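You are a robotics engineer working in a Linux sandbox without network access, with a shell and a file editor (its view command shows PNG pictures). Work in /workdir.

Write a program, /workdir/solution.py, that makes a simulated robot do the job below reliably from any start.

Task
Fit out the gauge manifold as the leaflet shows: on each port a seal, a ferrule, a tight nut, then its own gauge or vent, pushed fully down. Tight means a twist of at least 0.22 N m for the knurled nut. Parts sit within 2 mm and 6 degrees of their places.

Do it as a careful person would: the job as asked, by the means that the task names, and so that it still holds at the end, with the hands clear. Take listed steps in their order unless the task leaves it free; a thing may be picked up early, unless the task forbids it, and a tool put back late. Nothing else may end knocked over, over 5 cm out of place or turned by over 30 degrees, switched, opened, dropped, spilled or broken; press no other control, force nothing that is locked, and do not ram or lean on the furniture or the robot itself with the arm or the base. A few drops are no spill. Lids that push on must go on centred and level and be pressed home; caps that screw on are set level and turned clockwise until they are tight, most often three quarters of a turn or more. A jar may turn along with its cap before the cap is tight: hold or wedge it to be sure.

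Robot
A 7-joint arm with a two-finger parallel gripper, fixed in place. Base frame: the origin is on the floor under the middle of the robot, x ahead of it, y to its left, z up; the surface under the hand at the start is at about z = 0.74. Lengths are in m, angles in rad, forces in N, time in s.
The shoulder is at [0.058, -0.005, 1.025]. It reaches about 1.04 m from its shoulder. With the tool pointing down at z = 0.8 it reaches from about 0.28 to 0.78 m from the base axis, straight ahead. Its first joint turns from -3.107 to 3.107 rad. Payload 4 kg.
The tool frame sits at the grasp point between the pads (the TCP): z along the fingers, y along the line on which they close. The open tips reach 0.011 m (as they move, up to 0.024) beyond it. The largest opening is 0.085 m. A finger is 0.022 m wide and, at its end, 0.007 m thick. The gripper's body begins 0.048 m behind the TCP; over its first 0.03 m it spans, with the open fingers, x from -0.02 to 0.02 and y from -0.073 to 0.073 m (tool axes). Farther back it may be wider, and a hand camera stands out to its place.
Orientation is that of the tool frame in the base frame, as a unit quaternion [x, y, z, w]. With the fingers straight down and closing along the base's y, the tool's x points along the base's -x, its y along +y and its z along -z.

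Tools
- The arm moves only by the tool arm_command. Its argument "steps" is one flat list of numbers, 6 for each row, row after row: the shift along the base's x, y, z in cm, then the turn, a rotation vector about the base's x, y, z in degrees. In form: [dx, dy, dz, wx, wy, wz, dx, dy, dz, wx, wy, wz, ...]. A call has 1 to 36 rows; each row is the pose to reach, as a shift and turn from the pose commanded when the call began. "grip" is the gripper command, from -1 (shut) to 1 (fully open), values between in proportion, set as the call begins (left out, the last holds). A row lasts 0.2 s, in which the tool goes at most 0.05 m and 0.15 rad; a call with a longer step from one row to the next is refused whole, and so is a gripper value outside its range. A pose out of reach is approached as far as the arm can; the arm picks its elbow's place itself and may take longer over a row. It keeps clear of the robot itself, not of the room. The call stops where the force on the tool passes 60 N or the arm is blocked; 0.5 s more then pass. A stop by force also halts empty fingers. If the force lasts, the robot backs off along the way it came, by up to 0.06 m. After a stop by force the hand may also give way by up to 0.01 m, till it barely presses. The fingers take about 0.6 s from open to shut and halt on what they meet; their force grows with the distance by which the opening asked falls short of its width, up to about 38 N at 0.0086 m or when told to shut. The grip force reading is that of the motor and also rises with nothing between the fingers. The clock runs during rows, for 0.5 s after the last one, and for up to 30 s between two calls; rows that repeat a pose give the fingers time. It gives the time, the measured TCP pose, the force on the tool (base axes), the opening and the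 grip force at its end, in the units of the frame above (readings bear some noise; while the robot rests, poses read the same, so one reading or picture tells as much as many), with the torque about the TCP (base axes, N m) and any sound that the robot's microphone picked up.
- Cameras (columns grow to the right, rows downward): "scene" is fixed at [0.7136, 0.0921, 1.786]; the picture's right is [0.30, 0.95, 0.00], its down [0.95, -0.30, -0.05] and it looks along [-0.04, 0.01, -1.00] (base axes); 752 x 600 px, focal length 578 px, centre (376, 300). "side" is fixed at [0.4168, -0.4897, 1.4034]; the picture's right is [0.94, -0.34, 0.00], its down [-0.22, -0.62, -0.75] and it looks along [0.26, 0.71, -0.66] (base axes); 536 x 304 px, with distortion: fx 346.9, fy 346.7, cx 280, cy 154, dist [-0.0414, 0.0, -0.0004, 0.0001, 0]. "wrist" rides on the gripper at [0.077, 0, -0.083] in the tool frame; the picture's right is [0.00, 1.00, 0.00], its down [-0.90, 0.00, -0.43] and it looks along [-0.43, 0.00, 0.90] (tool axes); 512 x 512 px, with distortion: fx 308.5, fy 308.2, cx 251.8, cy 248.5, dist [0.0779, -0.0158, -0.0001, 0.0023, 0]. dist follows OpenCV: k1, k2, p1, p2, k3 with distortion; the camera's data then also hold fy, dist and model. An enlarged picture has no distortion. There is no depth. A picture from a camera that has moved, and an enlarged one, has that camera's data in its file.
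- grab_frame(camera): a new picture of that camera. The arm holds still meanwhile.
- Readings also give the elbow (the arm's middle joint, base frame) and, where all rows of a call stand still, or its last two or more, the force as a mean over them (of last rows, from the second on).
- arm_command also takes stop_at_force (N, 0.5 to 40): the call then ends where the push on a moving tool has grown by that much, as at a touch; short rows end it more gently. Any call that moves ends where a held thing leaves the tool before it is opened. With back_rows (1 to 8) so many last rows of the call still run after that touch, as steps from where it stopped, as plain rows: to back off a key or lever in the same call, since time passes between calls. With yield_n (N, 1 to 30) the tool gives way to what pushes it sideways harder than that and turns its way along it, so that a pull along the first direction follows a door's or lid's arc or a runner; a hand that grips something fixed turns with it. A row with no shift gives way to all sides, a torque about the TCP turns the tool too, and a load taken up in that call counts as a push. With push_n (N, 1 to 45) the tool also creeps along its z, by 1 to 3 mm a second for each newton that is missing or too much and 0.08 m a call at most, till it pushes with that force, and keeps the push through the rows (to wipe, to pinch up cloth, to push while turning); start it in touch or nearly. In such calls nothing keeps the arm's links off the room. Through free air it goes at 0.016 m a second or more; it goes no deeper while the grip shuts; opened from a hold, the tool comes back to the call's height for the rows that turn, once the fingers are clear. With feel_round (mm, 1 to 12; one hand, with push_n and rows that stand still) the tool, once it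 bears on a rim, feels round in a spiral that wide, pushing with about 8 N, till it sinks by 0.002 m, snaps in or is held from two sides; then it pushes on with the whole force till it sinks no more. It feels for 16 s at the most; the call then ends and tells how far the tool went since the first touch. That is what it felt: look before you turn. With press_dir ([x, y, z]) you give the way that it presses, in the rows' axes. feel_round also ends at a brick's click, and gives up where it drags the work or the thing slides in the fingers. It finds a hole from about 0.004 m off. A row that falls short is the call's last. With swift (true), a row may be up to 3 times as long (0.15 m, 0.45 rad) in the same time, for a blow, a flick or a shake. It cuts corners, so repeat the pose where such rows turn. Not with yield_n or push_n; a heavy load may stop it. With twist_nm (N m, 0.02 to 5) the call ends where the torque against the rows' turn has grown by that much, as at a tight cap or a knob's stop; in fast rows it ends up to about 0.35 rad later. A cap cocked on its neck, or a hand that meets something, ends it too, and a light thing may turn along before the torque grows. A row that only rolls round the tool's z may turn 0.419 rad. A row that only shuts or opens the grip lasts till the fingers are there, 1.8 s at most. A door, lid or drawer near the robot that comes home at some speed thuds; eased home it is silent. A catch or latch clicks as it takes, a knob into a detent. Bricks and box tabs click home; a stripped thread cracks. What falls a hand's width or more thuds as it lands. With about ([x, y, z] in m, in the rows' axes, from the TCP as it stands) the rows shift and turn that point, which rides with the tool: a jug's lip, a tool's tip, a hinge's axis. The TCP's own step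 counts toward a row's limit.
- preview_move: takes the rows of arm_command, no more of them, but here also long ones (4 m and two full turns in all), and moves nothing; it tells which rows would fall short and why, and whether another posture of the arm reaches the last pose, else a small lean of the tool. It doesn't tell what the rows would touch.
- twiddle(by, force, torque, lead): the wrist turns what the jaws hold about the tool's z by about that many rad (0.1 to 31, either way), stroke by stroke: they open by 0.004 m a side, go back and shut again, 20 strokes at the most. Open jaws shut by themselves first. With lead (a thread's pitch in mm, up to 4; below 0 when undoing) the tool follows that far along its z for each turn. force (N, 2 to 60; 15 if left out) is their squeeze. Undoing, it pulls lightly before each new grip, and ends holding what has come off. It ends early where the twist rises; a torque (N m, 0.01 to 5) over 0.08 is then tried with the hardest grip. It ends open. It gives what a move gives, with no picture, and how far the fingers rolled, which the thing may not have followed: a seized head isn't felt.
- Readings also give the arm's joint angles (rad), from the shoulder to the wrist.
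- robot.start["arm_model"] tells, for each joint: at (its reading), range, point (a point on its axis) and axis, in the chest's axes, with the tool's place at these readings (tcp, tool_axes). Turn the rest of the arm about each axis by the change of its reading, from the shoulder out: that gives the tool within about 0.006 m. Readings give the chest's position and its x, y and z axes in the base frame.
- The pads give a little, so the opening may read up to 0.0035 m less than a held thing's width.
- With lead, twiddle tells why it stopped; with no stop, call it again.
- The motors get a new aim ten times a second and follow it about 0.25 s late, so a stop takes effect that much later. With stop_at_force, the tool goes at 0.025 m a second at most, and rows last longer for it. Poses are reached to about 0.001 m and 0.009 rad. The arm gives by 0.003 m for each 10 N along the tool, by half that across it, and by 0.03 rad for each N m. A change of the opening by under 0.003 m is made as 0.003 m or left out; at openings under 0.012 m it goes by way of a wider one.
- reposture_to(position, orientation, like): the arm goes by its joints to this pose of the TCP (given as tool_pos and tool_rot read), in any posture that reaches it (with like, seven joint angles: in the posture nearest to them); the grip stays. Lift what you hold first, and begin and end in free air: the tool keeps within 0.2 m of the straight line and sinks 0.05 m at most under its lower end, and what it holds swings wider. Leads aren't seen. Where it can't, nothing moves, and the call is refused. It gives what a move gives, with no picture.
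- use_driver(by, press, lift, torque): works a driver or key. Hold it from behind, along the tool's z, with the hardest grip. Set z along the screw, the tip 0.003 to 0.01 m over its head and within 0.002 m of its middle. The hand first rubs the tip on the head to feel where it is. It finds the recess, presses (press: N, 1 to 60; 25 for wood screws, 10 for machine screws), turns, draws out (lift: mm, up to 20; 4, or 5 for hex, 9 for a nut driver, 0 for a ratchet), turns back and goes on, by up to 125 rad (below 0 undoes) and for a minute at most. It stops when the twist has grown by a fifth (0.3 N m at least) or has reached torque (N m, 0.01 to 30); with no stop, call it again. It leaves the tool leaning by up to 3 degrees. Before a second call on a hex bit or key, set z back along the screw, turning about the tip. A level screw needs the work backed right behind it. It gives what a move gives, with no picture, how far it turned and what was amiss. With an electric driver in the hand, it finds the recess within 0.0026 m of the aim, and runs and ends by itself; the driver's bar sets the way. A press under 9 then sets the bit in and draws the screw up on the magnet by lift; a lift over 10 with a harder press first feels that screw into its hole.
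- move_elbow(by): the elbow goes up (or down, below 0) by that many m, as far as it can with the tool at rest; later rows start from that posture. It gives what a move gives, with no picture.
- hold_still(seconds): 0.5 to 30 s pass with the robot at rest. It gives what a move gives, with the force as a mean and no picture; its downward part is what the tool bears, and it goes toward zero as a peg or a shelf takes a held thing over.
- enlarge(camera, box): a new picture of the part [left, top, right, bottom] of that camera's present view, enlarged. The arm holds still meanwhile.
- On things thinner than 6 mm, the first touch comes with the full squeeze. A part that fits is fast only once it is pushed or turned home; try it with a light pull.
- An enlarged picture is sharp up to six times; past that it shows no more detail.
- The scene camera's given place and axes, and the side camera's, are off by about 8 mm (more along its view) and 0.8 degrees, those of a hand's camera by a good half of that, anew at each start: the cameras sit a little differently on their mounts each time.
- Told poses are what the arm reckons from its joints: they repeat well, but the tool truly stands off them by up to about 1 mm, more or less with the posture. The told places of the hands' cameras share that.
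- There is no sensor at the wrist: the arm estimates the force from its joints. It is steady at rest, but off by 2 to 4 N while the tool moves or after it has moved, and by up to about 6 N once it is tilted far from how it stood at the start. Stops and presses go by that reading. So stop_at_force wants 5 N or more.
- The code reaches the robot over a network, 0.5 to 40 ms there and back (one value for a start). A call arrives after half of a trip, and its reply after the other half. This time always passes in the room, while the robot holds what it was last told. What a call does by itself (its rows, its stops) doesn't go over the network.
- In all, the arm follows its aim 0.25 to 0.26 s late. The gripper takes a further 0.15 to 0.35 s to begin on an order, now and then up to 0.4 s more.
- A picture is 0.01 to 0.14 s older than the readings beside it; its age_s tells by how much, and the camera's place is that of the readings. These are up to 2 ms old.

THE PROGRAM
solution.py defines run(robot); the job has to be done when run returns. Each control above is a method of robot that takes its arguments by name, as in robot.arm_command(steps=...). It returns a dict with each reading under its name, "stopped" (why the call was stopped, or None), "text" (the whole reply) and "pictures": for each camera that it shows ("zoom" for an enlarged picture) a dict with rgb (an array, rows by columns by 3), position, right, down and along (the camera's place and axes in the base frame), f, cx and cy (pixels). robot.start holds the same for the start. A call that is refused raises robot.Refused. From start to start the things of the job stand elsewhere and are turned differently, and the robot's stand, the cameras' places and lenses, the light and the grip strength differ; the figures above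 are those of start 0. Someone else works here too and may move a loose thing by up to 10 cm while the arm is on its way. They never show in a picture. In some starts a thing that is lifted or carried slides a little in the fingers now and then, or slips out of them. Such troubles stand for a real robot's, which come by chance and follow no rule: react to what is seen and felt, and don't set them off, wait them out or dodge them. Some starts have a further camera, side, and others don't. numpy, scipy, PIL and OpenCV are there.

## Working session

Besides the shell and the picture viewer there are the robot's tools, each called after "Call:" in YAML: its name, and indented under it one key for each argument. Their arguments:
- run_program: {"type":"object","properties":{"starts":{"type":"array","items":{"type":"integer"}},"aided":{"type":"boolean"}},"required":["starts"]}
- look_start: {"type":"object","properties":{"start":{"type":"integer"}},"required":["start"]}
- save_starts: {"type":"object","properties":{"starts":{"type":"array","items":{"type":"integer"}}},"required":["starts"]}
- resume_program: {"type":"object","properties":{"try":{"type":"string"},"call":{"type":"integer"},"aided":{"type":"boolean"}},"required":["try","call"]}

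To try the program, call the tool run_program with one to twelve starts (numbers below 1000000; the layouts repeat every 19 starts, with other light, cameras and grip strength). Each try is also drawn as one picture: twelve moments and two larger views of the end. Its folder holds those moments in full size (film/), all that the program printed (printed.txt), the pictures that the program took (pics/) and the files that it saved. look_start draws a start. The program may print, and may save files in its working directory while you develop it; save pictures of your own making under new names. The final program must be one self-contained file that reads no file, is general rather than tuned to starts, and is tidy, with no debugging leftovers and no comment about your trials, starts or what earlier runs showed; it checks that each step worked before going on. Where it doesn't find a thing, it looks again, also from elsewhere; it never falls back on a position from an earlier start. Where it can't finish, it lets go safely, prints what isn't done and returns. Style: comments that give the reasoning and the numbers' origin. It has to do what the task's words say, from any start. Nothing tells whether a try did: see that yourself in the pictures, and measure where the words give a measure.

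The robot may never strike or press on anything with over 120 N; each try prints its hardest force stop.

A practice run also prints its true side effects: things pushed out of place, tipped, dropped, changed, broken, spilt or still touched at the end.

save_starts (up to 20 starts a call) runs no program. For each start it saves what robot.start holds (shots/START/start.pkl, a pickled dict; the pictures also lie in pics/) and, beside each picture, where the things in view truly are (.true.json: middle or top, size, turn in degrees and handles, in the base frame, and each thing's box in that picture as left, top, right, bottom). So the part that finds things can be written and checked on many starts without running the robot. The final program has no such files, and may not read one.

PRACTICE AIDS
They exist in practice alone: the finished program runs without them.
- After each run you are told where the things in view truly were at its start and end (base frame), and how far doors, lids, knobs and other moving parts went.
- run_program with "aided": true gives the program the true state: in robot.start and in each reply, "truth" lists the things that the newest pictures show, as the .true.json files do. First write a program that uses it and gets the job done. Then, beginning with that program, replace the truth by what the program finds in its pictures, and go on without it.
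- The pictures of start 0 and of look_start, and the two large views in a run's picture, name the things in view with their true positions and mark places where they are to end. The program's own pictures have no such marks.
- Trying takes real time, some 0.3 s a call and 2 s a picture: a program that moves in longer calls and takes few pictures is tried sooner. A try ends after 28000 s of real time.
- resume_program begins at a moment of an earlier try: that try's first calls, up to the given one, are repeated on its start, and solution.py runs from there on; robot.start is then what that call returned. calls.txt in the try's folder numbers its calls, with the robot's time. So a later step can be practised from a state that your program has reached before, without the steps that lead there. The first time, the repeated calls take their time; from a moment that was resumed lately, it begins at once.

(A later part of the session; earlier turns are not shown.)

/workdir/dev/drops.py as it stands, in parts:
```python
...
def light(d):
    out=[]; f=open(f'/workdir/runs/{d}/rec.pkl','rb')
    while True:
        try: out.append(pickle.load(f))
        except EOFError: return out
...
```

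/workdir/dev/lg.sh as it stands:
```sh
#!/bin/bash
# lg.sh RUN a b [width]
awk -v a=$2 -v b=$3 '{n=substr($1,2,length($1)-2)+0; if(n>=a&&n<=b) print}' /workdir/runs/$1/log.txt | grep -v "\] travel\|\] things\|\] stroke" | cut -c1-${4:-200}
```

Call:
run_program:
  starts: [121,122,123,124,125,126,127,128,129,130,131,132]
  aided: true

```text
start 121: the program ran to its end; ended at 1079 s after 513 calls; force stops 0; side effects: none; picture: runs/053_start121/film.png
truly, at the start (base frame, m): rubber seal middle [0.65, -0.107, 0.757], turned -114.0 degrees; brass ferrule middle [0.715, 0.207, 0.745], turned 180.0 degrees; thermal gauge middle [0.686, 0.384, 0.794], turned 75.0 degrees; rubber seal middle [0.675, -0.052, 0.757], turned -114.0 degrees; brass ferrule middle [0.518, 0.18, 0.745], turned 27.0 degrees; thermocouple gauge middle [0.787, 0.623, 0.793], turned -18.0 degrees; rubber seal middle [0.595, -0.082, 0.757], turned -114.0 degrees; brass ferrule middle [0.512, 0.375, 0.745], turned 62.0 degrees; cold cathode gauge middle [0.533, 0.541, 0.795], turned -112.0 degrees; rubber seal middle [0.62, -0.028, 0.757], turned -114.0 degrees; brass ferrule middle [0.449, 0.408, 0.745], turned 38.0 degrees; vent fitting middle [0.603, 0.693, 0.786], turned -112.0 degrees; knurled nut middle [0.463, 0.29, 0.749], turned 151.0 degrees; knurled nut middle [0.506, -0.116, 0.749], turned 151.0 degrees; knurled nut middle [0.56, 0.24, 0.749], turned 19.0 degrees; knurled nut middle [0.474, 0.094, 0.749], turned -164.0 degrees
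truly, at the end (base frame, m): brass ferrule middle [0.635, 0.3, 0.817], turned -180.0 degrees; thermal gauge middle [0.635, 0.38, 0.85], turned 77.0 degrees; brass ferrule middle [0.635, 0.22, 0.817], turned 27.0 degrees; thermocouple gauge middle [0.635, 0.3, 0.849], turned -49.0 degrees; brass ferrule middle [0.635, 0.14, 0.817], turned 48.0 degrees; cold cathode gauge middle [0.635, 0.22, 0.851], turned -118.0 degrees; brass ferrule middle [0.635, 0.38, 0.817], turned 28.0 degrees; vent fitting middle [0.635, 0.14, 0.842], turned -86.0 degrees; knurled nut middle [0.635, 0.14, 0.817], turned 138.0 degrees; knurled nut middle [0.635, 0.3, 0.817], turned 123.0 degrees; knurled nut middle [0.635, 0.22, 0.817], turned 0.0 degrees; knurled nut middle [0.635, 0.38, 0.817], turned -179.0 degrees; leaflet middle [0.887, 0.175, 0.873], turned -101.0 degrees; gauge holder middle [0.614, 0.526, 0.754], turned -80.0 degrees
calls 513 wall 1195

start 122: the program ran to its end; ended at 1058 s after 516 calls; force stops 0; side effects: none; picture: runs/053_start122/film.png
truly, at the start (base frame, m): rubber seal middle [0.303, -0.507, 0.757], turned -164.0 degrees; brass ferrule middle [0.618, -0.319, 0.745], turned 78.0 degrees; thermal gauge middle [0.44, -0.12, 0.794], turned -170.0 degrees; rubber seal middle [0.361, -0.491, 0.757], turned -164.0 degrees; brass ferrule middle [0.603, 0.015, 0.745], turned 28.0 degrees; thermocouple gauge middle [0.726, -0.164, 0.793], turned -10.0 degrees; rubber seal middle [0.287, -0.45, 0.757], turned -164.0 degrees; brass ferrule middle [0.695, -0.282, 0.745], turned -15.0 degrees; cold cathode gauge middle [0.701, 0.109, 0.795], turned 66.0 degrees; rubber seal middle [0.345, -0.433, 0.757], turned -164.0 degrees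; brass ferrule middle [0.863, 0.033, 0.745], turned 115.0 degrees; vent fitting middle [0.645, 0.05, 0.786], turned -56.0 degrees; knurled nut middle [0.515, -0.049, 0.749], turned -58.0 degrees; knurled nut middle [0.516, -0.438, 0.749], turned 34.0 degrees; knurled nut middle [0.248, -0.284, 0.749], turned 166.0 degrees; knurled nut middle [0.512, -0.237, 0.749], turned -92.0 degrees
truly, at the end (base frame, m): brass ferrule middle [0.478, -0.35, 0.817], turned 79.0 degrees; thermal gauge middle [0.647, -0.18, 0.85], turned -167.0 degrees; brass ferrule middle [0.534, -0.293, 0.817], turned -2.0 degrees; thermocouple gauge middle [0.591, -0.237, 0.849], turned -17.0 degrees; brass ferrule middle [0.591, -0.237, 0.817], turned -15.0 degrees; cold cathode gauge middle [0.534, -0.294, 0.851], turned 67.0 degrees; brass ferrule middle [0.647, -0.18, 0.817], turned 75.0 degrees; vent fitting middle [0.477, -0.35, 0.842], turned -66.0 degrees; knurled nut middle [0.59, -0.237, 0.817], turned -76.0 degrees; knurled nut middle [0.534, -0.293, 0.817], turned 14.0 degrees; knurled nut middle [0.647, -0.18, 0.817], turned 140.0 degrees; knurled nut middle [0.477, -0.35, 0.817], turned -118.0 degrees; leaflet middle [0.693, -0.509, 0.873], turned -128.0 degrees; seal board middle [0.324, -0.47, 0.747], turned -164.0 degrees; gauge holder middle [0.781, -0.06, 0.754], turned -135.0 degrees
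calls 516 wall 1117

start 123: the program ran to its end; ended at 1054 s after 496 calls; force stops 0; side effects: none; picture: runs/053_start123/film.png
truly, at the start (base frame, m): rubber seal middle [0.732, -0.23, 0.757], turned -77.0 degrees; brass ferrule middle [0.6, 0.011, 0.745], turned -89.0 degrees; thermal gauge middle [0.693, 0.35, 0.794], turned -173.0 degrees; rubber seal middle [0.719, -0.171, 0.757], turned -77.0 degrees; brass ferrule middle [0.754, 0.297, 0.745], turned 123.0 degrees; thermocouple gauge middle [0.493, 0.288, 0.793], turned -170.0 degrees; rubber seal middle [0.674, -0.243, 0.757], turned -77.0 degrees; brass ferrule middle [0.768, 0.156, 0.745], turned -41.0 degrees; cold cathode gauge middle [0.869, 0.441, 0.795], turned -90.0 degrees; rubber seal middle [0.66, -0.185, 0.757], turned -77.0 degrees; brass ferrule middle [0.631, 0.287, 0.745], turned -85.0 degrees; vent fitting middle [0.599, 0.372, 0.786], turned 10.0 degrees; knurled nut middle [0.546, 0.016, 0.749], turned 11.0 degrees; knurled nut middle [0.507, -0.142, 0.749], turned 40.0 degrees; knurled nut middle [0.562, -0.058, 0.749], turned 20.0 degrees; knurled nut middle [0.755, -0.064, 0.749], turned -35.0 degrees
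truly, at the end (base frame, m): rubber seal middle [0.685, 0.15, 0.81], turned -81.0 degrees; brass ferrule middle [0.685, -0.01, 0.817], turned -83.0 degrees; thermal gauge middle [0.685, 0.23, 0.85], turned -160.0 degrees; rubber seal middle [0.685, -0.01, 0.81], turned -80.0 degrees; brass ferrule middle [0.685, 0.15, 0.817], turned 134.0 degrees; thermocouple gauge middle [0.685, 0.15, 0.849], turned 171.0 degrees; rubber seal middle [0.685, 0.23, 0.81], turned -78.0 degrees; brass ferrule middle [0.685, 0.07, 0.817], turned -43.0 degrees; cold cathode gauge middle [0.685, 0.07, 0.851], turned -67.0 degrees; rubber seal middle [0.685, 0.07, 0.81], turned -80.0 degrees; brass ferrule middle [0.685, 0.23, 0.817], turned -5.0 degrees; vent fitting middle [0.685, -0.01, 0.842], turned 10.0 degrees; knurled nut middle [0.685, -0.01, 0.817], turned -21.0 degrees; knurled nut middle [0.685, 0.23, 0.817], turned 24.0 degrees; knurled nut middle [0.685, 0.15, 0.817], turned -16.0 degrees; knurled nut middle [0.685, 0.07, 0.817], turned -56.0 degrees
calls 496 wall 1163

start 124: the program ran to its end; ended at 1034 s after 495 calls; force stops 0; side effects: none; picture: runs/053_start124/film.png
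truly, at the start (base frame, m): rubber seal middle [0.674, -0.267, 0.757], turned -77.0 degrees; brass ferrule middle [0.53, 0.326, 0.745], turned 81.0 degrees; thermal gauge middle [0.758, 0.217, 0.794], turned 149.0 degrees; rubber seal middle [0.66, -0.209, 0.757], turned -77.0 degrees; brass ferrule middle [0.596, 0.066, 0.745], turned 21.0 degrees; thermocouple gauge middle [0.476, 0.046, 0.793], turned 165.0 degrees; rubber seal middle [0.616, -0.281, 0.757], turned -77.0 degrees; brass ferrule middle [0.77, 0.057, 0.745], turned -173.0 degrees; cold cathode gauge middle [0.56, 0.138, 0.795], turned 76.0 degrees; rubber seal middle [0.602, -0.223, 0.757], turned -77.0 degrees; brass ferrule middle [0.821, 0.427, 0.745], turned -154.0 degrees; vent fitting middle [0.821, 0.364, 0.786], turned 72.0 degrees; knurled nut middle [0.548, -0.07, 0.749], turned 34.0 degrees; knurled nut middle [0.582, 0.239, 0.749], turned -29.0 degrees; knurled nut middle [0.805, -0.32, 0.749], turned 141.0 degrees; knurled nut middle [0.497, -0.186, 0.749], turned 109.0 degrees
truly, at the end (base frame, m): rubber seal middle [0.685, 0.1, 0.81], turned -79.0 degrees; brass ferrule middle [0.685, 0.02, 0.817], turned 81.0 degrees; thermal gauge middle [0.685, 0.18, 0.85], turned 149.0 degrees; thermocouple gauge middle [0.685, 0.1, 0.849], turned -150.0 degrees; rubber seal middle [0.685, 0.18, 0.81], turned -76.0 degrees; brass ferrule middle [0.685, -0.06, 0.817], turned 177.0 degrees; cold cathode gauge middle [0.685, 0.02, 0.851], turned 54.0 degrees; rubber seal middle [0.685, 0.02, 0.81], turned -80.0 degrees; brass ferrule middle [0.685, 0.18, 0.817], turned 148.0 degrees; vent fitting middle [0.685, -0.06, 0.842], turned 86.0 degrees; knurled nut middle [0.685, 0.02, 0.817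], turned 24.0 degrees; knurled nut middle [0.685, -0.06, 0.817], turned -61.0 degrees; knurled nut middle [0.685, 0.18, 0.817], turned 134.0 degrees; knurled nut middle [0.685, 0.1, 0.817], turned 96.0 degrees; leaflet middle [0.932, 0.039, 0.873], turned -96.0 degrees; seal board middle [0.638, -0.245, 0.747], turned -76.0 degrees
calls 495 wall 1114

start 125: the program ran to its end; ended at 1108 s after 543 calls; force stops 0; side effects: none; picture: runs/053_start125/film.png
truly, at the start (base frame, m): rubber seal middle [0.642, -0.217, 0.757], turned -93.0 degrees; brass ferrule middle [0.629, 0.117, 0.745], turned -102.0 degrees; thermal gauge middle [0.659, 0.309, 0.794], turned 102.0 degrees; rubber seal middle [0.644, -0.157, 0.757], turned -93.0 degrees; brass ferrule middle [0.489, 0.114, 0.745], turned 121.0 degrees; thermocouple gauge middle [0.489, 0.478, 0.793], turned 53.0 degrees; rubber seal middle [0.582, -0.214, 0.757], turned -93.0 degrees; brass ferrule middle [0.396, 0.302, 0.745], turned 70.0 degrees; cold cathode gauge middle [0.458, 0.312, 0.795], turned -94.0 degrees; rubber seal middle [0.585, -0.154, 0.757], turned -93.0 degrees; brass ferrule middle [0.466, -0.004, 0.745], turned 132.0 degrees; vent fitting middle [0.785, 0.376, 0.786], turned 1.0 degrees; knurled nut middle [0.52, -0.074, 0.749], turned -10.0 degrees; knurled nut middle [0.564, 0.292, 0.749], turned 34.0 degrees; knurled nut middle [0.481, 0.246, 0.749], turned -174.0 degrees; knurled nut middle [0.481, -0.185, 0.749], turned -20.0 degrees
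truly, at the end (base frame, m): rubber seal middle [0.585, 0.229, 0.81], turned -79.0 degrees; brass ferrule middle [0.585, 0.15, 0.817], turned -103.0 degrees; thermal gauge middle [0.585, 0.23, 0.85], turned 91.0 degrees; rubber seal middle [0.585, 0.07, 0.81], turned -78.0 degrees; brass ferrule middle [0.585, -0.01, 0.817], turned 123.0 degrees; thermocouple gauge middle [0.585, 0.15, 0.849], turned 63.0 degrees; rubber seal middle [0.585, 0.15, 0.81], turned -97.0 degrees; brass ferrule middle [0.585, 0.23, 0.817], turned -60.0 degrees; cold cathode gauge middle [0.585, 0.07, 0.851], turned -133.0 degrees; rubber seal middle [0.585, -0.01, 0.81], turned -88.0 degrees; brass ferrule middle [0.585, 0.07, 0.817], turned 133.0 degrees; vent fitting middle [0.585, -0.01, 0.842], turned 11.0 degrees; knurled nut middle [0.585, -0.01, 0.817], turned -68.0 degrees; knurled nut middle [0.585, 0.15, 0.817], turned 35.0 degrees; knurled nut middle [0.585, 0.23, 0.817], turned 168.0 degrees; knurled nut middle [0.585, 0.07, 0.817], turned -53.0 degrees
calls 543 wall 1189

start 126: the program ran to its end; ended at 1086 s after 512 calls; force stops 0; side effects: none; picture: runs/053_start126/film.png
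truly, at the start (base frame, m): rubber seal middle [0.729, -0.082, 0.757], turned -74.0 degrees; brass ferrule middle [0.543, 0.226, 0.745], turned -26.0 degrees; thermal gauge middle [0.398, 0.524, 0.76], turned -121.0 degrees; rubber seal middle [0.712, -0.024, 0.757], turned -74.0 degrees; brass ferrule middle [0.695, 0.172, 0.745], turned 153.0 degrees; thermocouple gauge middle [0.373, 0.459, 0.793], turned -63.0 degrees; rubber seal middle [0.671, -0.098, 0.757], turned -74.0 degrees; brass ferrule middle [0.667, 0.41, 0.745], turned 112.0 degrees; cold cathode gauge middle [0.476, 0.417, 0.765], turned -116.0 degrees; rubber seal middle [0.655, -0.04, 0.757], turned -74.0 degrees; brass ferrule middle [0.455, 0.185, 0.745], turned 35.0 degrees; vent fitting middle [0.344, 0.621, 0.754], turned -162.0 degrees; knurled nut middle [0.517, 0.043, 0.749], turned -105.0 degrees; knurled nut middle [0.411, 0.349, 0.749], turned -148.0 degrees; knurled nut middle [0.651, 0.093, 0.749], turned -177.0 degrees; knurled nut middle [0.436, -0.048, 0.749], turned -61.0 degrees
truly, at the end (base frame, m): rubber seal middle [0.585, 0.38, 0.81], turned -70.0 degrees; brass ferrule middle [0.586, 0.38, 0.817], turned -6.0 degrees; thermal gauge middle [0.585, 0.38, 0.85], turned 97.0 degrees; rubber seal middle [0.585, 0.22, 0.81], turned -70.0 degrees; brass ferrule middle [0.585, 0.14, 0.817], turned 152.0 degrees; thermocouple gauge middle [0.585, 0.3, 0.849], turned -97.0 degrees; rubber seal middle [0.585, 0.3, 0.81], turned -70.0 degrees; brass ferrule middle [0.586, 0.3, 0.817], turned 110.0 degrees; cold cathode gauge middle [0.585, 0.22, 0.851], turned -97.0 degrees; rubber seal middle [0.585, 0.14, 0.81], turned -61.0 degrees; brass ferrule middle [0.585, 0.22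, 0.817], turned 34.0 degrees; vent fitting middle [0.585, 0.14, 0.842], turned 114.0 degrees; knurled nut middle [0.585, 0.3, 0.817], turned -113.0 degrees; knurled nut middle [0.585, 0.14, 0.817], turned 159.0 degrees; knurled nut middle [0.585, 0.22, 0.817], turned 162.0 degrees; knurled nut middle [0.585, 0.38, 0.817], turned -30.0 degrees
calls 512 wall 1149

start 127: the program ran to its end; ended at 1062 s after 495 calls; force stops 0; side effects: none; picture: runs/053_start127/film.png
truly, at the start (base frame, m): rubber seal middle [0.734, -0.182, 0.757], turned -113.0 degrees; brass ferrule middle [0.585, 0.008, 0.745], turned -151.0 degrees; thermal gauge middle [0.589, 0.123, 0.794], turned 118.0 degrees; rubber seal middle [0.758, -0.127, 0.757], turned -113.0 degrees; brass ferrule middle [0.773, 0.217, 0.745], turned -120.0 degrees; thermocouple gauge middle [0.571, 0.254, 0.793], turned 16.0 degrees; rubber seal middle [0.679, -0.159, 0.757], turned -113.0 degrees; brass ferrule middle [0.526, 0.128, 0.745], turned -133.0 degrees; cold cathode gauge middle [0.776, 0.462, 0.795], turned -6.0 degrees; rubber seal middle [0.703, -0.103, 0.757], turned -113.0 degrees; brass ferrule middle [0.549, 0.479, 0.745], turned -141.0 degrees; vent fitting middle [0.576, 0.41, 0.786], turned 172.0 degrees; knurled nut middle [0.767, 0.321, 0.749], turned 138.0 degrees; knurled nut middle [0.771, 0.005, 0.749], turned -141.0 degrees; knurled nut middle [0.56, -0.064, 0.749], turned -141.0 degrees; knurled nut middle [0.75, 0.111, 0.749], turned -48.0 degrees
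truly, at the end (base frame, m): brass ferrule middle [0.685, 0.04, 0.817], turned -149.0 degrees; thermal gauge middle [0.685, 0.28, 0.85], turned 119.0 degrees; brass ferrule middle [0.685, 0.2, 0.817], turned -122.0 degrees; thermocouple gauge middle [0.685, 0.2, 0.849], turned 6.0 degrees; brass ferrule middle [0.685, 0.28, 0.817], turned -134.0 degrees; cold cathode gauge middle [0.685, 0.12, 0.851], turned 17.0 degrees; rubber seal middle [0.685, 0.04, 0.81], turned -120.0 degrees; brass ferrule middle [0.685, 0.12, 0.817], turned 178.0 degrees; vent fitting middle [0.685, 0.04, 0.842], turned 162.0 degrees; knurled nut middle [0.685, 0.2, 0.817], turned 103.0 degrees; knurled nut middle [0.685, 0.04, 0.817], turned -178.0 degrees; knurled nut middle [0.685, 0.12, 0.817], turned -157.0 degrees; knurled nut middle [0.685, 0.28, 0.817], turned -54.0 degrees; leaflet middle [0.937, 0.227, 0.873], turned -86.0 degrees; seal board middle [0.719, -0.143, 0.747], turned -113.0 degrees; gauge holder middle [0.689, 0.445, 0.754], turned -83.0 degrees
calls 495 wall 1161

start 128: the program ran to its end; ended at 1024 s after 488 calls; force stops 0; side effects: none; picture: runs/053_start128/film.png
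truly, at the start (base frame, m): rubber seal middle [0.627, -0.187, 0.757], turned -93.0 degrees; brass ferrule middle [0.568, 0.089, 0.745], turned 124.0 degrees; thermal gauge middle [0.545, 0.254, 0.794], turned -43.0 degrees; rubber seal middle [0.63, -0.127, 0.757], turned -93.0 degrees; brass ferrule middle [0.519, 0.056, 0.745], turned 5.0 degrees; thermocouple gauge middle [0.558, 0.423, 0.793], turned -57.0 degrees; rubber seal middle [0.567, -0.184, 0.757], turned -93.0 degrees; brass ferrule middle [0.581, 0.349, 0.745], turned -104.0 degrees; cold cathode gauge middle [0.749, 0.149, 0.795], turned -83.0 degrees; rubber seal middle [0.57, -0.124, 0.757], turned -93.0 degrees; brass ferrule middle [0.854, 0.237, 0.745], turned -164.0 degrees; vent fitting middle [0.639, 0.261, 0.786], turned 131.0 degrees; knurled nut middle [0.493, -0.151, 0.749], turned 15.0 degrees; knurled nut middle [0.47, -0.275, 0.749], turned 122.0 degrees; knurled nut middle [0.75, -0.144, 0.749], turned 36.0 degrees; knurled nut middle [0.561, -0.261, 0.749], turned -123.0 degrees
truly, at the end (base frame, m): brass ferrule middle [0.686, -0.06, 0.817], turned 123.0 degrees; thermal gauge middle [0.685, 0.18, 0.85], turned -48.0 degrees; brass ferrule middle [0.685, 0.02, 0.817], turned 6.0 degrees; thermocouple gauge middle [0.685, 0.1, 0.849], turned -39.0 degrees; brass ferrule middle [0.685, 0.1, 0.817], turned -133.0 degrees; cold cathode gauge middle [0.685, 0.02, 0.851], turned -82.0 degrees; brass ferrule middle [0.685, 0.18, 0.817], turned -175.0 degrees; vent fitting middle [0.685, -0.06, 0.842], turned 101.0 degrees; knurled nut middle [0.685, 0.02, 0.817], turned -12.0 degrees; knurled nut middle [0.685, 0.18, 0.817], turned 126.0 degrees; knurled nut middle [0.685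, -0.06, 0.817], turned 27.0 degrees; knurled nut middle [0.685, 0.1, 0.817], turned -147.0 degrees; leaflet middle [0.928, -0.03, 0.873], turned -89.0 degrees; seal board middle [0.599, -0.155, 0.747], turned -93.0 degrees; gauge holder middle [0.695, 0.36, 0.754], turned -90.0 degrees
calls 488 wall 1104

start 129: the program ran to its end; ended at 1078 s after 528 calls; force stops 0; side effects: none; picture: runs/053_start129/film.png
truly, at the start (base frame, m): rubber seal middle [0.727, -0.2, 0.757], turned -99.0 degrees; brass ferrule middle [0.55, -0.07, 0.745], turned -33.0 degrees; thermal gauge middle [0.64, 0.527, 0.794], turned -82.0 degrees; rubber seal middle [0.736, -0.141, 0.757], turned -99.0 degrees; brass ferrule middle [0.563, 0.079, 0.745], turned -140.0 degrees; thermocouple gauge middle [0.576, 0.234, 0.793], turned -18.0 degrees; rubber seal middle [0.668, -0.191, 0.757], turned -99.0 degrees; brass ferrule middle [0.766, 0.221, 0.745], turned 42.0 degrees; cold cathode gauge middle [0.755, 0.302, 0.795], turned -104.0 degrees; rubber seal middle [0.677, -0.132, 0.757], turned -99.0 degrees; brass ferrule middle [0.483, 0.323, 0.745], turned -24.0 degrees; vent fitting middle [0.495, 0.424, 0.786], turned 6.0 degrees; knurled nut middle [0.461, -0.043, 0.749], turned 99.0 degrees; knurled nut middle [0.633, 0.099, 0.749], turned -66.0 degrees; knurled nut middle [0.553, -0.154, 0.749], turned 163.0 degrees; knurled nut middle [0.566, 0.001, 0.749], turned -30.0 degrees
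truly, at the end (base frame, m): brass ferrule middle [0.685, 0.07, 0.817], turned -33.0 degrees; thermal gauge middle [0.685, 0.23, 0.85], turned -102.0 degrees; brass ferrule middle [0.685, -0.01, 0.817], turned -140.0 degrees; thermocouple gauge middle [0.685, 0.15, 0.849], turned -28.0 degrees; brass ferrule middle [0.685, 0.23, 0.817], turned 37.0 degrees; cold cathode gauge middle [0.685, 0.07, 0.851], turned -104.0 degrees; brass ferrule middle [0.685, 0.15, 0.817], turned -20.0 degrees; vent fitting middle [0.685, -0.01, 0.842], turned 6.0 degrees; knurled nut middle [0.685, 0.23, 0.817], turned 78.0 degrees; knurled nut middle [0.685, 0.15, 0.817], turned -101.0 degrees; knurled nut middle [0.685, 0.07, 0.817], turned 144.0 degrees; knurled nut middle [0.685, -0.01, 0.817], turned -59.0 degrees; gauge holder middle [0.695, 0.41, 0.754], turned -90.0 degrees; leaflet middle [0.917, 0.014, 0.873], turned -93.0 degrees
calls 528 wall 1170

start 130: the program ran to its end; ended at 1085 s after 525 calls; force stops 1, the hardest at 60 N; side effects: none; picture: runs/053_start130/film.png
truly, at the start (base frame, m): rubber seal middle [0.665, -0.076, 0.757], turned -58.0 degrees; brass ferrule middle [0.416, 0.224, 0.745], turned 170.0 degrees; thermal gauge middle [0.473, 0.514, 0.794], turned -101.0 degrees; rubber seal middle [0.633, -0.025, 0.757], turned -58.0 degrees; brass ferrule middle [0.684, 0.231, 0.745], turned 63.0 degrees; thermocouple gauge middle [0.544, 0.392, 0.793], turned 31.0 degrees; rubber seal middle [0.614, -0.108, 0.757], turned -58.0 degrees; brass ferrule middle [0.572, 0.231, 0.745], turned 33.0 degrees; cold cathode gauge middle [0.531, 0.313, 0.795], turned 143.0 degrees; rubber seal middle [0.582, -0.057, 0.757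], turned -58.0 degrees; brass ferrule middle [0.464, 0.267, 0.745], turned 166.0 degrees; vent fitting middle [0.591, 0.636, 0.786], turned -7.0 degrees; knurled nut middle [0.484, 0.087, 0.749], turned 70.0 degrees; knurled nut middle [0.549, 0.148, 0.749], turned -99.0 degrees; knurled nut middle [0.468, -0.142, 0.749], turned -74.0 degrees; knurled nut middle [0.501, -0.05, 0.749], turned 3.0 degrees
truly, at the end (base frame, m): rubber seal middle [0.635, 0.17, 0.81], turned -93.0 degrees; brass ferrule middle [0.635, 0.33, 0.817], turned 167.0 degrees; thermal gauge middle [0.635, 0.33, 0.85], turned -99.0 degrees; rubber seal middle [0.635, 0.33, 0.81], turned -60.0 degrees; thermocouple gauge middle [0.635, 0.25, 0.849], turned 10.0 degrees; rubber seal middle [0.635, 0.25, 0.81], turned -61.0 degrees; brass ferrule middle [0.635, 0.25, 0.817], turned 32.0 degrees; cold cathode gauge middle [0.635, 0.17, 0.851], turned 143.0 degrees; rubber seal middle [0.635, 0.09, 0.81], turned -61.0 degrees; brass ferrule middle [0.636, 0.17, 0.817], turned 176.0 degrees; vent fitting middle [0.635, 0.09, 0.842], turned -7.0 degrees; knurled nut middle [0.635, 0.25, 0.817], turned 48.0 degrees; knurled nut middle [0.635, 0.09, 0.817], turned -129.0 degrees; knurled nut middle [0.635, 0.33, 0.817], turned -78.0 degrees; knurled nut middle [0.635, 0.17, 0.817], turned -22.0 degrees; seal board middle [0.623, -0.067, 0.747], turned -58.0 degrees
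calls 525 wall 1196

start 131: the program ran to its end; ended at 1058 s after 511 calls; force stops 0; side effects: none; picture: runs/053_start131/film.png
truly, at the start (base frame, m): rubber seal middle [0.617, -0.231, 0.757], turned -76.0 degrees; brass ferrule middle [0.533, 0.052, 0.745], turned -138.0 degrees; thermal gauge middle [0.483, 0.49, 0.794], turned 121.0 degrees; rubber seal middle [0.603, -0.173, 0.757], turned -76.0 degrees; brass ferrule middle [0.678, 0.031, 0.745], turned -115.0 degrees; thermocouple gauge middle [0.667, 0.264, 0.793], turned 170.0 degrees; rubber seal middle [0.559, -0.245, 0.757], turned -76.0 degrees; brass ferrule middle [0.651, 0.107, 0.745], turned -83.0 degrees; cold cathode gauge middle [0.386, 0.378, 0.795], turned 75.0 degrees; rubber seal middle [0.545, -0.187, 0.757], turned -76.0 degrees; brass ferrule middle [0.444, -0.05, 0.745], turned -47.0 degrees; vent fitting middle [0.442, 0.145, 0.786], turned -105.0 degrees; knurled nut middle [0.407, -0.122, 0.749], turned -1.0 degrees; knurled nut middle [0.675, 0.201, 0.749], turned 51.0 degrees; knurled nut middle [0.76, -0.244, 0.749], turned 58.0 degrees; knurled nut middle [0.502, -0.322, 0.749], turned 78.0 degrees
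truly, at the end (base frame, m): brass ferrule middle [0.585, -0.06, 0.817], turned -137.0 degrees; thermal gauge middle [0.585, 0.18, 0.85], turned 124.0 degrees; brass ferrule middle [0.585, 0.02, 0.817], turned -136.0 degrees; thermocouple gauge middle [0.585, 0.1, 0.849], turned 160.0 degrees; brass ferrule middle [0.585, 0.18, 0.817], turned -83.0 degrees; cold cathode gauge middle [0.585, 0.02, 0.851], turned 50.0 degrees; brass ferrule middle [0.585, 0.099, 0.817], turned -46.0 degrees; vent fitting middle [0.585, -0.06, 0.842], turned -104.0 degrees; knurled nut middle [0.585, 0.18, 0.817], turned -25.0 degrees; knurled nut middle [0.585, 0.02, 0.817], turned -27.0 degrees; knurled nut middle [0.585, 0.1, 0.817], turned 21.0 degrees; knurled nut middle [0.585, -0.06, 0.817], turned 62.0 degrees; leaflet middle [0.835, 0.15, 0.873], turned -94.0 degrees; gauge holder middle [0.595, 0.36, 0.754], turned -90.0 degrees
calls 511 wall 1162

start 132: the program ran to its end; ended at 1067 s after 505 calls; force stops 0; side effects: none; picture: runs/053_start132/film.png
truly, at the start (base frame, m): rubber seal middle [0.701, -0.187, 0.757], turned -102.0 degrees; brass ferrule middle [0.516, 0.282, 0.745], turned 55.0 degrees; thermal gauge middle [0.877, 0.398, 0.794], turned 172.0 degrees; rubber seal middle [0.713, -0.129, 0.757], turned -102.0 degrees; brass ferrule middle [0.473, 0.198, 0.745], turned 87.0 degrees; thermocouple gauge middle [0.717, 0.548, 0.793], turned -31.0 degrees; rubber seal middle [0.642, -0.175, 0.757], turned -102.0 degrees; brass ferrule middle [0.484, 0.392, 0.745], turned 139.0 degrees; cold cathode gauge middle [0.564, 0.197, 0.795], turned -106.0 degrees; rubber seal middle [0.655, -0.117, 0.757], turned -102.0 degrees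; brass ferrule middle [0.805, 0.418, 0.745], turned 121.0 degrees; vent fitting middle [0.722, 0.137, 0.786], turned -58.0 degrees; knurled nut middle [0.579, 0.106, 0.749], turned 151.0 degrees; knurled nut middle [0.791, -0.284, 0.749], turned 143.0 degrees; knurled nut middle [0.567, -0.133, 0.749], turned 129.0 degrees; knurled nut middle [0.507, 0.058, 0.749], turned 46.0 degrees
truly, at the end (base frame, m): rubber seal middle [0.685, 0.069, 0.81], turned -100.0 degrees; brass ferrule middle [0.685, 0.07, 0.817], turned 56.0 degrees; thermal gauge middle [0.685, 0.23, 0.85], turned 130.0 degrees; rubber seal middle [0.685, 0.15, 0.81], turned -108.0 degrees; brass ferrule middle [0.685, 0.15, 0.817], turned 36.0 degrees; thermocouple gauge middle [0.685, 0.15, 0.849], turned -95.0 degrees; rubber seal middle [0.685, -0.011, 0.81], turned -104.0 degrees; brass ferrule middle [0.685, -0.01, 0.817], turned 128.0 degrees; cold cathode gauge middle [0.685, 0.07, 0.851], turned -116.0 degrees; rubber seal middle [0.685, 0.23, 0.81], turned -102.0 degrees; brass ferrule middle [0.685, 0.23, 0.817], turned 90.0 degrees; vent fitting middle [0.685, -0.01, 0.842], turned -48.0 degrees; knurled nut middle [0.685, 0.07, 0.817], turned 103.0 degrees; knurled nut middle [0.685, 0.23, 0.817], turned 137.0 degrees; knurled nut middle [0.685, -0.01, 0.817], turned 105.0 degrees; knurled nut middle [0.685, 0.15, 0.817], turned 19.0 degrees
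calls 505 wall 1159
```

```bash
cd /workdir; grep -E "TROUBLE|STOP|glimpse|set aside|feel |unwind|tight False|pinch" runs/053_start*/log.txt | sed 's/runs.053_start//; s/.log.txt//' | cut -c1-230; python3 dev/drops.py 053; grep -n "60 N" runs/053_start130/calls.txt | cut -c1-300
```

```text
121:[106] STOP [ -0.6739  -0.1709 -64.0326] 9 [ 0.6   0.87 -0.17  1.26  0.15  1.02 -0.1 ] [ 0.69  0.86  0.    1.26 -0.    1.02  0.  ] [-0.2, 0.4, 2.9] stopped in row 6: the held thing left the tool; the commanded pose is 
121:[106] TROUBLE stopped in row 6: the held thing left the tool; the commanded pose is now the measured one
121:[177] set aside thermal gauge [0.6853 0.3841 0.7945] [0.4347 0.4207 0.7405] False
122:[37] glimpse [0.7059 0.1021 0.766 ]
122:[305] STOP [ 0.0739 16.9979 -1.3   ] 7 [-0.81  0.79 -0.72  1.38  0.52  1.17  0.05] [-0.42  0.67  0.    1.39 -0.01  1.08  0.44] [2.1, 0.0, -0.7] stopped in row 6: the held thing left the tool; the commanded pose is 
122:[305] TROUBLE stopped in row 6: the held thing left the tool; the commanded pose is now the measured one
122:[372] TROUBLE the nut does not lie as it seemed to
123:[300] feel [-0.7183 -0.052   3.9717] stopped in row 2: it sank and bears again, or is held from two sides; the commanded pose is now the measured one
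123:[300] TROUBLE the nut does not go in
124:[120] TROUBLE the ferrule does not lie as it seemed to
125:[174] STOP [ 0.2692  0.313  -0.1737] 9 [-0.18  0.54 -0.03  1.68  0.02  0.93  0.14] [-0.16  0.54  0.    1.68  0.    0.93  0.16] [-1.1, 1.0, 0.5] stopped in row 9: the held thing left the tool; the commanded pose is 
125:[174] TROUBLE stopped in row 9: the held thing left the tool; the commanded pose is now the measured one
125:[301] TROUBLE the nut does not lie as it seemed to
125:[313] STOP [ 0.1757 -0.6277 -6.8737] 9 [ 0.32  0.83 -0.42  1.21  0.34  1.17 -1.62] [ 0.53  0.78  0.    1.22  0.    1.14 -1.4 ] [0.7, -2.1, -1.4] stopped in row 8: the held thing left the tool; the commanded pose is 
125:[313] TROUBLE stopped in row 8: the held thing left the tool; the commanded pose is now the measured one
125:[378] set aside cold cathode gauge [0.4561 0.3117 0.7952] [ 0.4442 -0.1704  0.7402] False
125:[385] STOP [ -0.2392  -0.0787 -66.7572] 9 [ 0.22  0.75 -0.77  1.52  0.56  1.1  -0.06] [ 0.66  0.62  0.    1.54 -0.    0.99  0.39] [-0.6, 1.9, -2.4] stopped in row 6: the held thing left the tool; the commanded pose is 
125:[385] TROUBLE stopped in row 6: the held thing left the tool; the commanded pose is now the measured one
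125:[388] set aside cold cathode gauge [0.4535 0.3122 0.7952] [ 0.4442 -0.1704  0.7402] False
126:[37] glimpse [0.3288 0.6476 0.7578]
126:[477] set aside vent fitting [0.3433 0.6197 0.7539] [ 0.4767 -0.1231  0.7491] True
127:[351] TROUBLE the nut does not lie as it seemed to
129:[37] glimpse [0.4511 0.4237 0.7583]
129:[80] STOP [-0.3754 -0.1644  0.3451] 8 [-0.4   0.94 -0.24  0.89  0.2   1.33  0.06] [-0.3   0.93  0.    0.9   0.    1.33  0.16] [0.1, 1.4, -2.3] stopped in row 8: the held thing left the tool; the commanded pose is 
129:[80] TROUBLE stopped in row 8: the held thing left the tool; the commanded pose is now the measured one
129:[108] TROUBLE there is no seal where one seemed to be
129:[168] STOP [ 0.0102  0.3095 -0.0302] 9 [ 0.37  0.73 -0.5   1.4   0.36  1.1  -0.4 ] [ 0.65  0.67  0.    1.42 -0.    1.06 -0.13] [-0.8, 1.1, 0.2] stopped in row 9: the held thing left the tool; the commanded pose is 
129:[168] TROUBLE stopped in row 9: the held thing left the tool; the commanded pose is now the measured one
130:[37] glimpse [0.4463 0.5076 0.7604]
130:[148] STOP [ -0.0378   0.0557 -12.1315] 9 [ 0.39  0.75 -0.06  1.31  0.04  1.09 -0.8 ] [ 0.42  0.75  0.    1.31 -0.    1.09 -0.77] [-0.4, 1.2, -1.3] stopped in row 8: the held thing left the tool; the commanded pose is 
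130:[148] TROUBLE stopped in row 8: the held thing left the tool; the commanded pose is now the measured one
130:[192] STOP [ -0.3306   0.1642 -72.4722] 9 [ 0.18  0.74 -0.17  1.58  0.16  0.83 -0.6 ] [ 0.29  0.73  0.    1.59 -0.    0.83 -0.47] [1.7, -3.2, -2.0] stopped in row 5: the held thing left the tool; the commanded pose is 
130:[192] TROUBLE stopped in row 5: the held thing left the tool; the commanded pose is now the measured one
131:[33] glimpse [0.4043 0.1528 0.7575]
131:[39] glimpse [0.3512 0.3575 0.7653]
131:[467] STOP [-62.975  249.2496   0.1   ] 13 [ 0.11  0.63 -0.74  1.46  0.44  1.22 -0.44] [ 0.54  0.52  0.    1.47 -0.    1.14 -0.08] [-0.5, -0.3, 1.2] stopped in row 5: the held thing left the tool; the commanded pose is 
131:[467] TROUBLE stopped in row 5: the held thing left the tool; the commanded pose is now the measured one
132:[167] set aside vent fitting [0.7222 0.1356 0.7863] [0.4856 0.3696 0.7403] False
132:[496] feel [-1.2935 -0.1803 -0.3224] stopped in row 2: it sank and bears again, or is held from two sides; the commanded pose is now the measured one
053_start121 106 ferrule t 1.4 calls 1 from [0.511 0.376 0.768] to [0.512 0.376 0.827] w 0.0272 30.2 -> 0.0165 stopped in row 6:
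       106 [([0.513, 0.372, 0.745], 0)]
053_start122 305 nut t 4.0 calls 2 from [ 0.514 -0.048  0.766] to [ 0.55  -0.219  0.895] w 0.0408 25.6 -> 0.032 stopped in row 6:
       305 [([0.547, -0.15, 0.751], 4)]
       306 [([0.547, -0.16, 0.749], 0)]
053_start125 174 nut t 1.9 calls 1 from [ 0.519 -0.074  0.765] to [ 0.52  -0.074  0.888] w 0.0405 43.4 -> 0.0319 stopped in row 9:
       174 [([0.528, -0.067, 0.749], 0)]
053_start125 313 nut t 2.1 calls 1 from [0.563 0.292 0.765] to [0.563 0.293 0.881] w 0.0407 35.2 -> 0.0319 stopped in row 8:
       313 [([0.546, 0.284, 0.749], 0)]
053_start125 385 cold t 1.4 calls 1 from [0.458 0.311 0.83 ] to [0.457 0.311 0.886] w 0.0499 36.6 -> 0.0407 stopped in row 6:
       385 [([0.455, 0.312, 0.795], 0)]
053_start129 80 seal t 2.4 calls 1 from [ 0.669 -0.192  0.779] to [ 0.669 -0.192  0.89 ] w 0.013 32.2 -> 0.0036 stopped in row 8:
       80 [([0.612, -0.282, 0.753], 118)]
       81 [([0.56, -0.255, 0.742], 180)]
053_start129 168 ferrule t 2.4 calls 1 from [0.483 0.322 0.767] to [0.484 0.324 0.891] w 0.0274 35.4 -> 0.0173 stopped in row 9:
       168 [([0.5, 0.303, 0.745], 1)]
       169 [([0.5, 0.303, 0.745], 0)]
053_start130 148 ferrule t 2.0 calls 1 from [0.572 0.23  0.766] to [0.573 0.231 0.878] w 0.0272 32.5 -> 0.0192 stopped in row 8:
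       148 [([0.575, 0.223, 0.745], 0)]
053_start130 192 nut t 1.5 calls 1 from [0.549 0.148 0.764] to [0.55  0.147 0.816] w 0.0408 26.8 -> 0.0324 stopped in row 5:
       192 [([0.545, 0.147, 0.749], 0)]
053_start131 467 cold t 4.1 calls 2 from [0.387 0.379 0.829] to [0.485 0.256 0.952] w 0.05 29.1 -> 0.0411 stopped in row 5:
       467 [([0.449, 0.311, 0.795], 0)]
```

```bash
cd /workdir; cat > dev/t33.py <<'E'
import sys; sys.path.insert(0,'dev')
from drops import *
for run in [r[5:] for a in sys.argv[1:] for r in sorted(glob.glob(f'runs/{a}*')) if os.path.exists(r+'/rec.pkl')]:
    R=light(run)
    for i,(n,kw,o) in enumerate(R):
        if o.get('stopped') and ('limit' in o['stopped'] or 'blocked' in o['stopped']): print(run,i,n,{k:v for k,v in kw.items() if k!='steps'},o['tool_pos'],o['ft_force'],o['width'],o['stopped'][:120])
E
python3 dev/t33.py 053 051 041 039 038; dev/lg.sh 053_start122 303 380 150 | grep -v "descend\|grip\|polar\|height" | head -30
```

```text
053_start130 69 arm_command {'grip': -0.6752941176470588} [0.6331, 0.1696, 0.8414] [0.5, -2.3, -1.1] 0.022 stopped in row 1: the force on the tool passed its limit at 60 N (the readings are from after the stop); the commanded p
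051_start112 461 arm_command {'grip': 0.15294117647058814} [0.743, 0.702, 0.8315] [-0.1, 1.3, 3.4] 0.0512 stopped in row 10: the arm was blocked (hand on something outside); the commanded pose is now the measured one
051_start112 480 arm_command {'grip': 0.15294117647058814} [0.7379, 0.6894, 0.8281] [0.3, 1.0, 2.6] 0.052 stopped in row 8: the arm was blocked (hand on something outside); the commanded pose is now the measured one
051_start112 484 arm_command {'grip': 0.15294117647058814} [0.7301, 0.6443, 0.8332] [2.1, 4.4, 0.7] 0.0496 stopped in row 9: the force on the tool passed its limit at 60 N (the readings are from after the stop); the commanded p
051_start112 491 arm_command {'grip': 0.15294117647058814} [0.738, 0.691, 0.8281] [-1.0, 2.1, 1.8] 0.052 stopped in row 11: the arm was blocked (hand on something outside); the commanded pose is now the measured one
051_start112 495 arm_command {'grip': 0.15294117647058814} [0.7372, 0.6827, 0.8288] [-0.5, 0.4, 3.4] 0.0517 stopped in row 11: the arm was blocked (hand on something outside); the commanded pose is now the measured one
039_start59 65 arm_command {'grip': -0.9105882352941177} [0.7112, -0.0681, 0.7811] [-0.4, 0.0, 1.2] 0.0032 stopped in row 1: the force on the tool passed its limit at 60 N (the readings are from after the stop); the commanded p
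039_start59 300 arm_command {'grip': -0.9105882352941177} [0.7009, -0.0142, 0.7667] [1.0, -0.2, 1.2] 0.0112 stopped in row 1: the force on the tool passed its limit at 60 N (the readings are from after the stop); the commanded p
[305] off [ 0.0739 16.9979 -1.3   ]
[305] STOP [ 0.0739 16.9979 -1.3   ] 7 [-0.81  0.79 -0.72  1.38  0.52  1.17  0.05] [-0.42  0.67  0.    1.39 -0.01  1.08  0.44] [2.1, 0.0, -0.7] stoppe
[305] TROUBLE stopped in row 6: the held thing left the tool; the commanded pose is now the measured one
[308] plan nut [ 0.5466 -0.1599  0.75  ] tilt 0 higher 0 room 17.74 21.26 cost 0.03861
[310] plan nut [ 0.5464 -0.1602  0.75  ] tilt 0 higher 0 room 17.81 21.26 cost 0.0006673
[312] measure nut [ 0.547  -0.1591  0.741 ] [0.5781 1.1562 0.    ] 2.568 
[317] hold nut w 0.0408 [-0.3  -0.34  0.07] 2.14 | [ 0.25 -0.36 -0.34] pitch -0.625 2.138 tilt 0.03986 TRUE [-1.1 -0.1 -0.6] tilt 0
[318] port 2 port [0.3    0.4375 0.    ] 4.343
[320] short -0.0261
[325] inspect nut [ 0.225 -0.075  0.   ]
[325] ===== tightening 2
[368] tight True
[368] ===== nut 3
[368] plan nut [ 0.2497 -0.2878  0.75  ] tilt -10 higher 0 room 82.88 20.19 cost 0.5612
[370] plan nut [ 0.2488 -0.2837  0.75  ] tilt -10 higher 0 room 85.16 20.19 cost 0.3513
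[372] measure nut [ 0.2536 -0.288   0.741 ] [ 4.7969 -4.25    0.    ] 0.1242 
[372] TROUBLE the nut does not lie as it seemed to
[375] plan nut [ 0.3028 -0.2578  0.75  ] tilt -10 higher 0 room 63.27 21.71 cost 0.4033
[377] plan nut [ 0.3041 -0.2586  0.75  ] tilt -10 higher 0 room 62.11 21.71 cost 0.3574
[379] measure nut [ 0.304  -0.2582  0.741 ] [-0.0156  0.3437  0.    ] 2.891 
```

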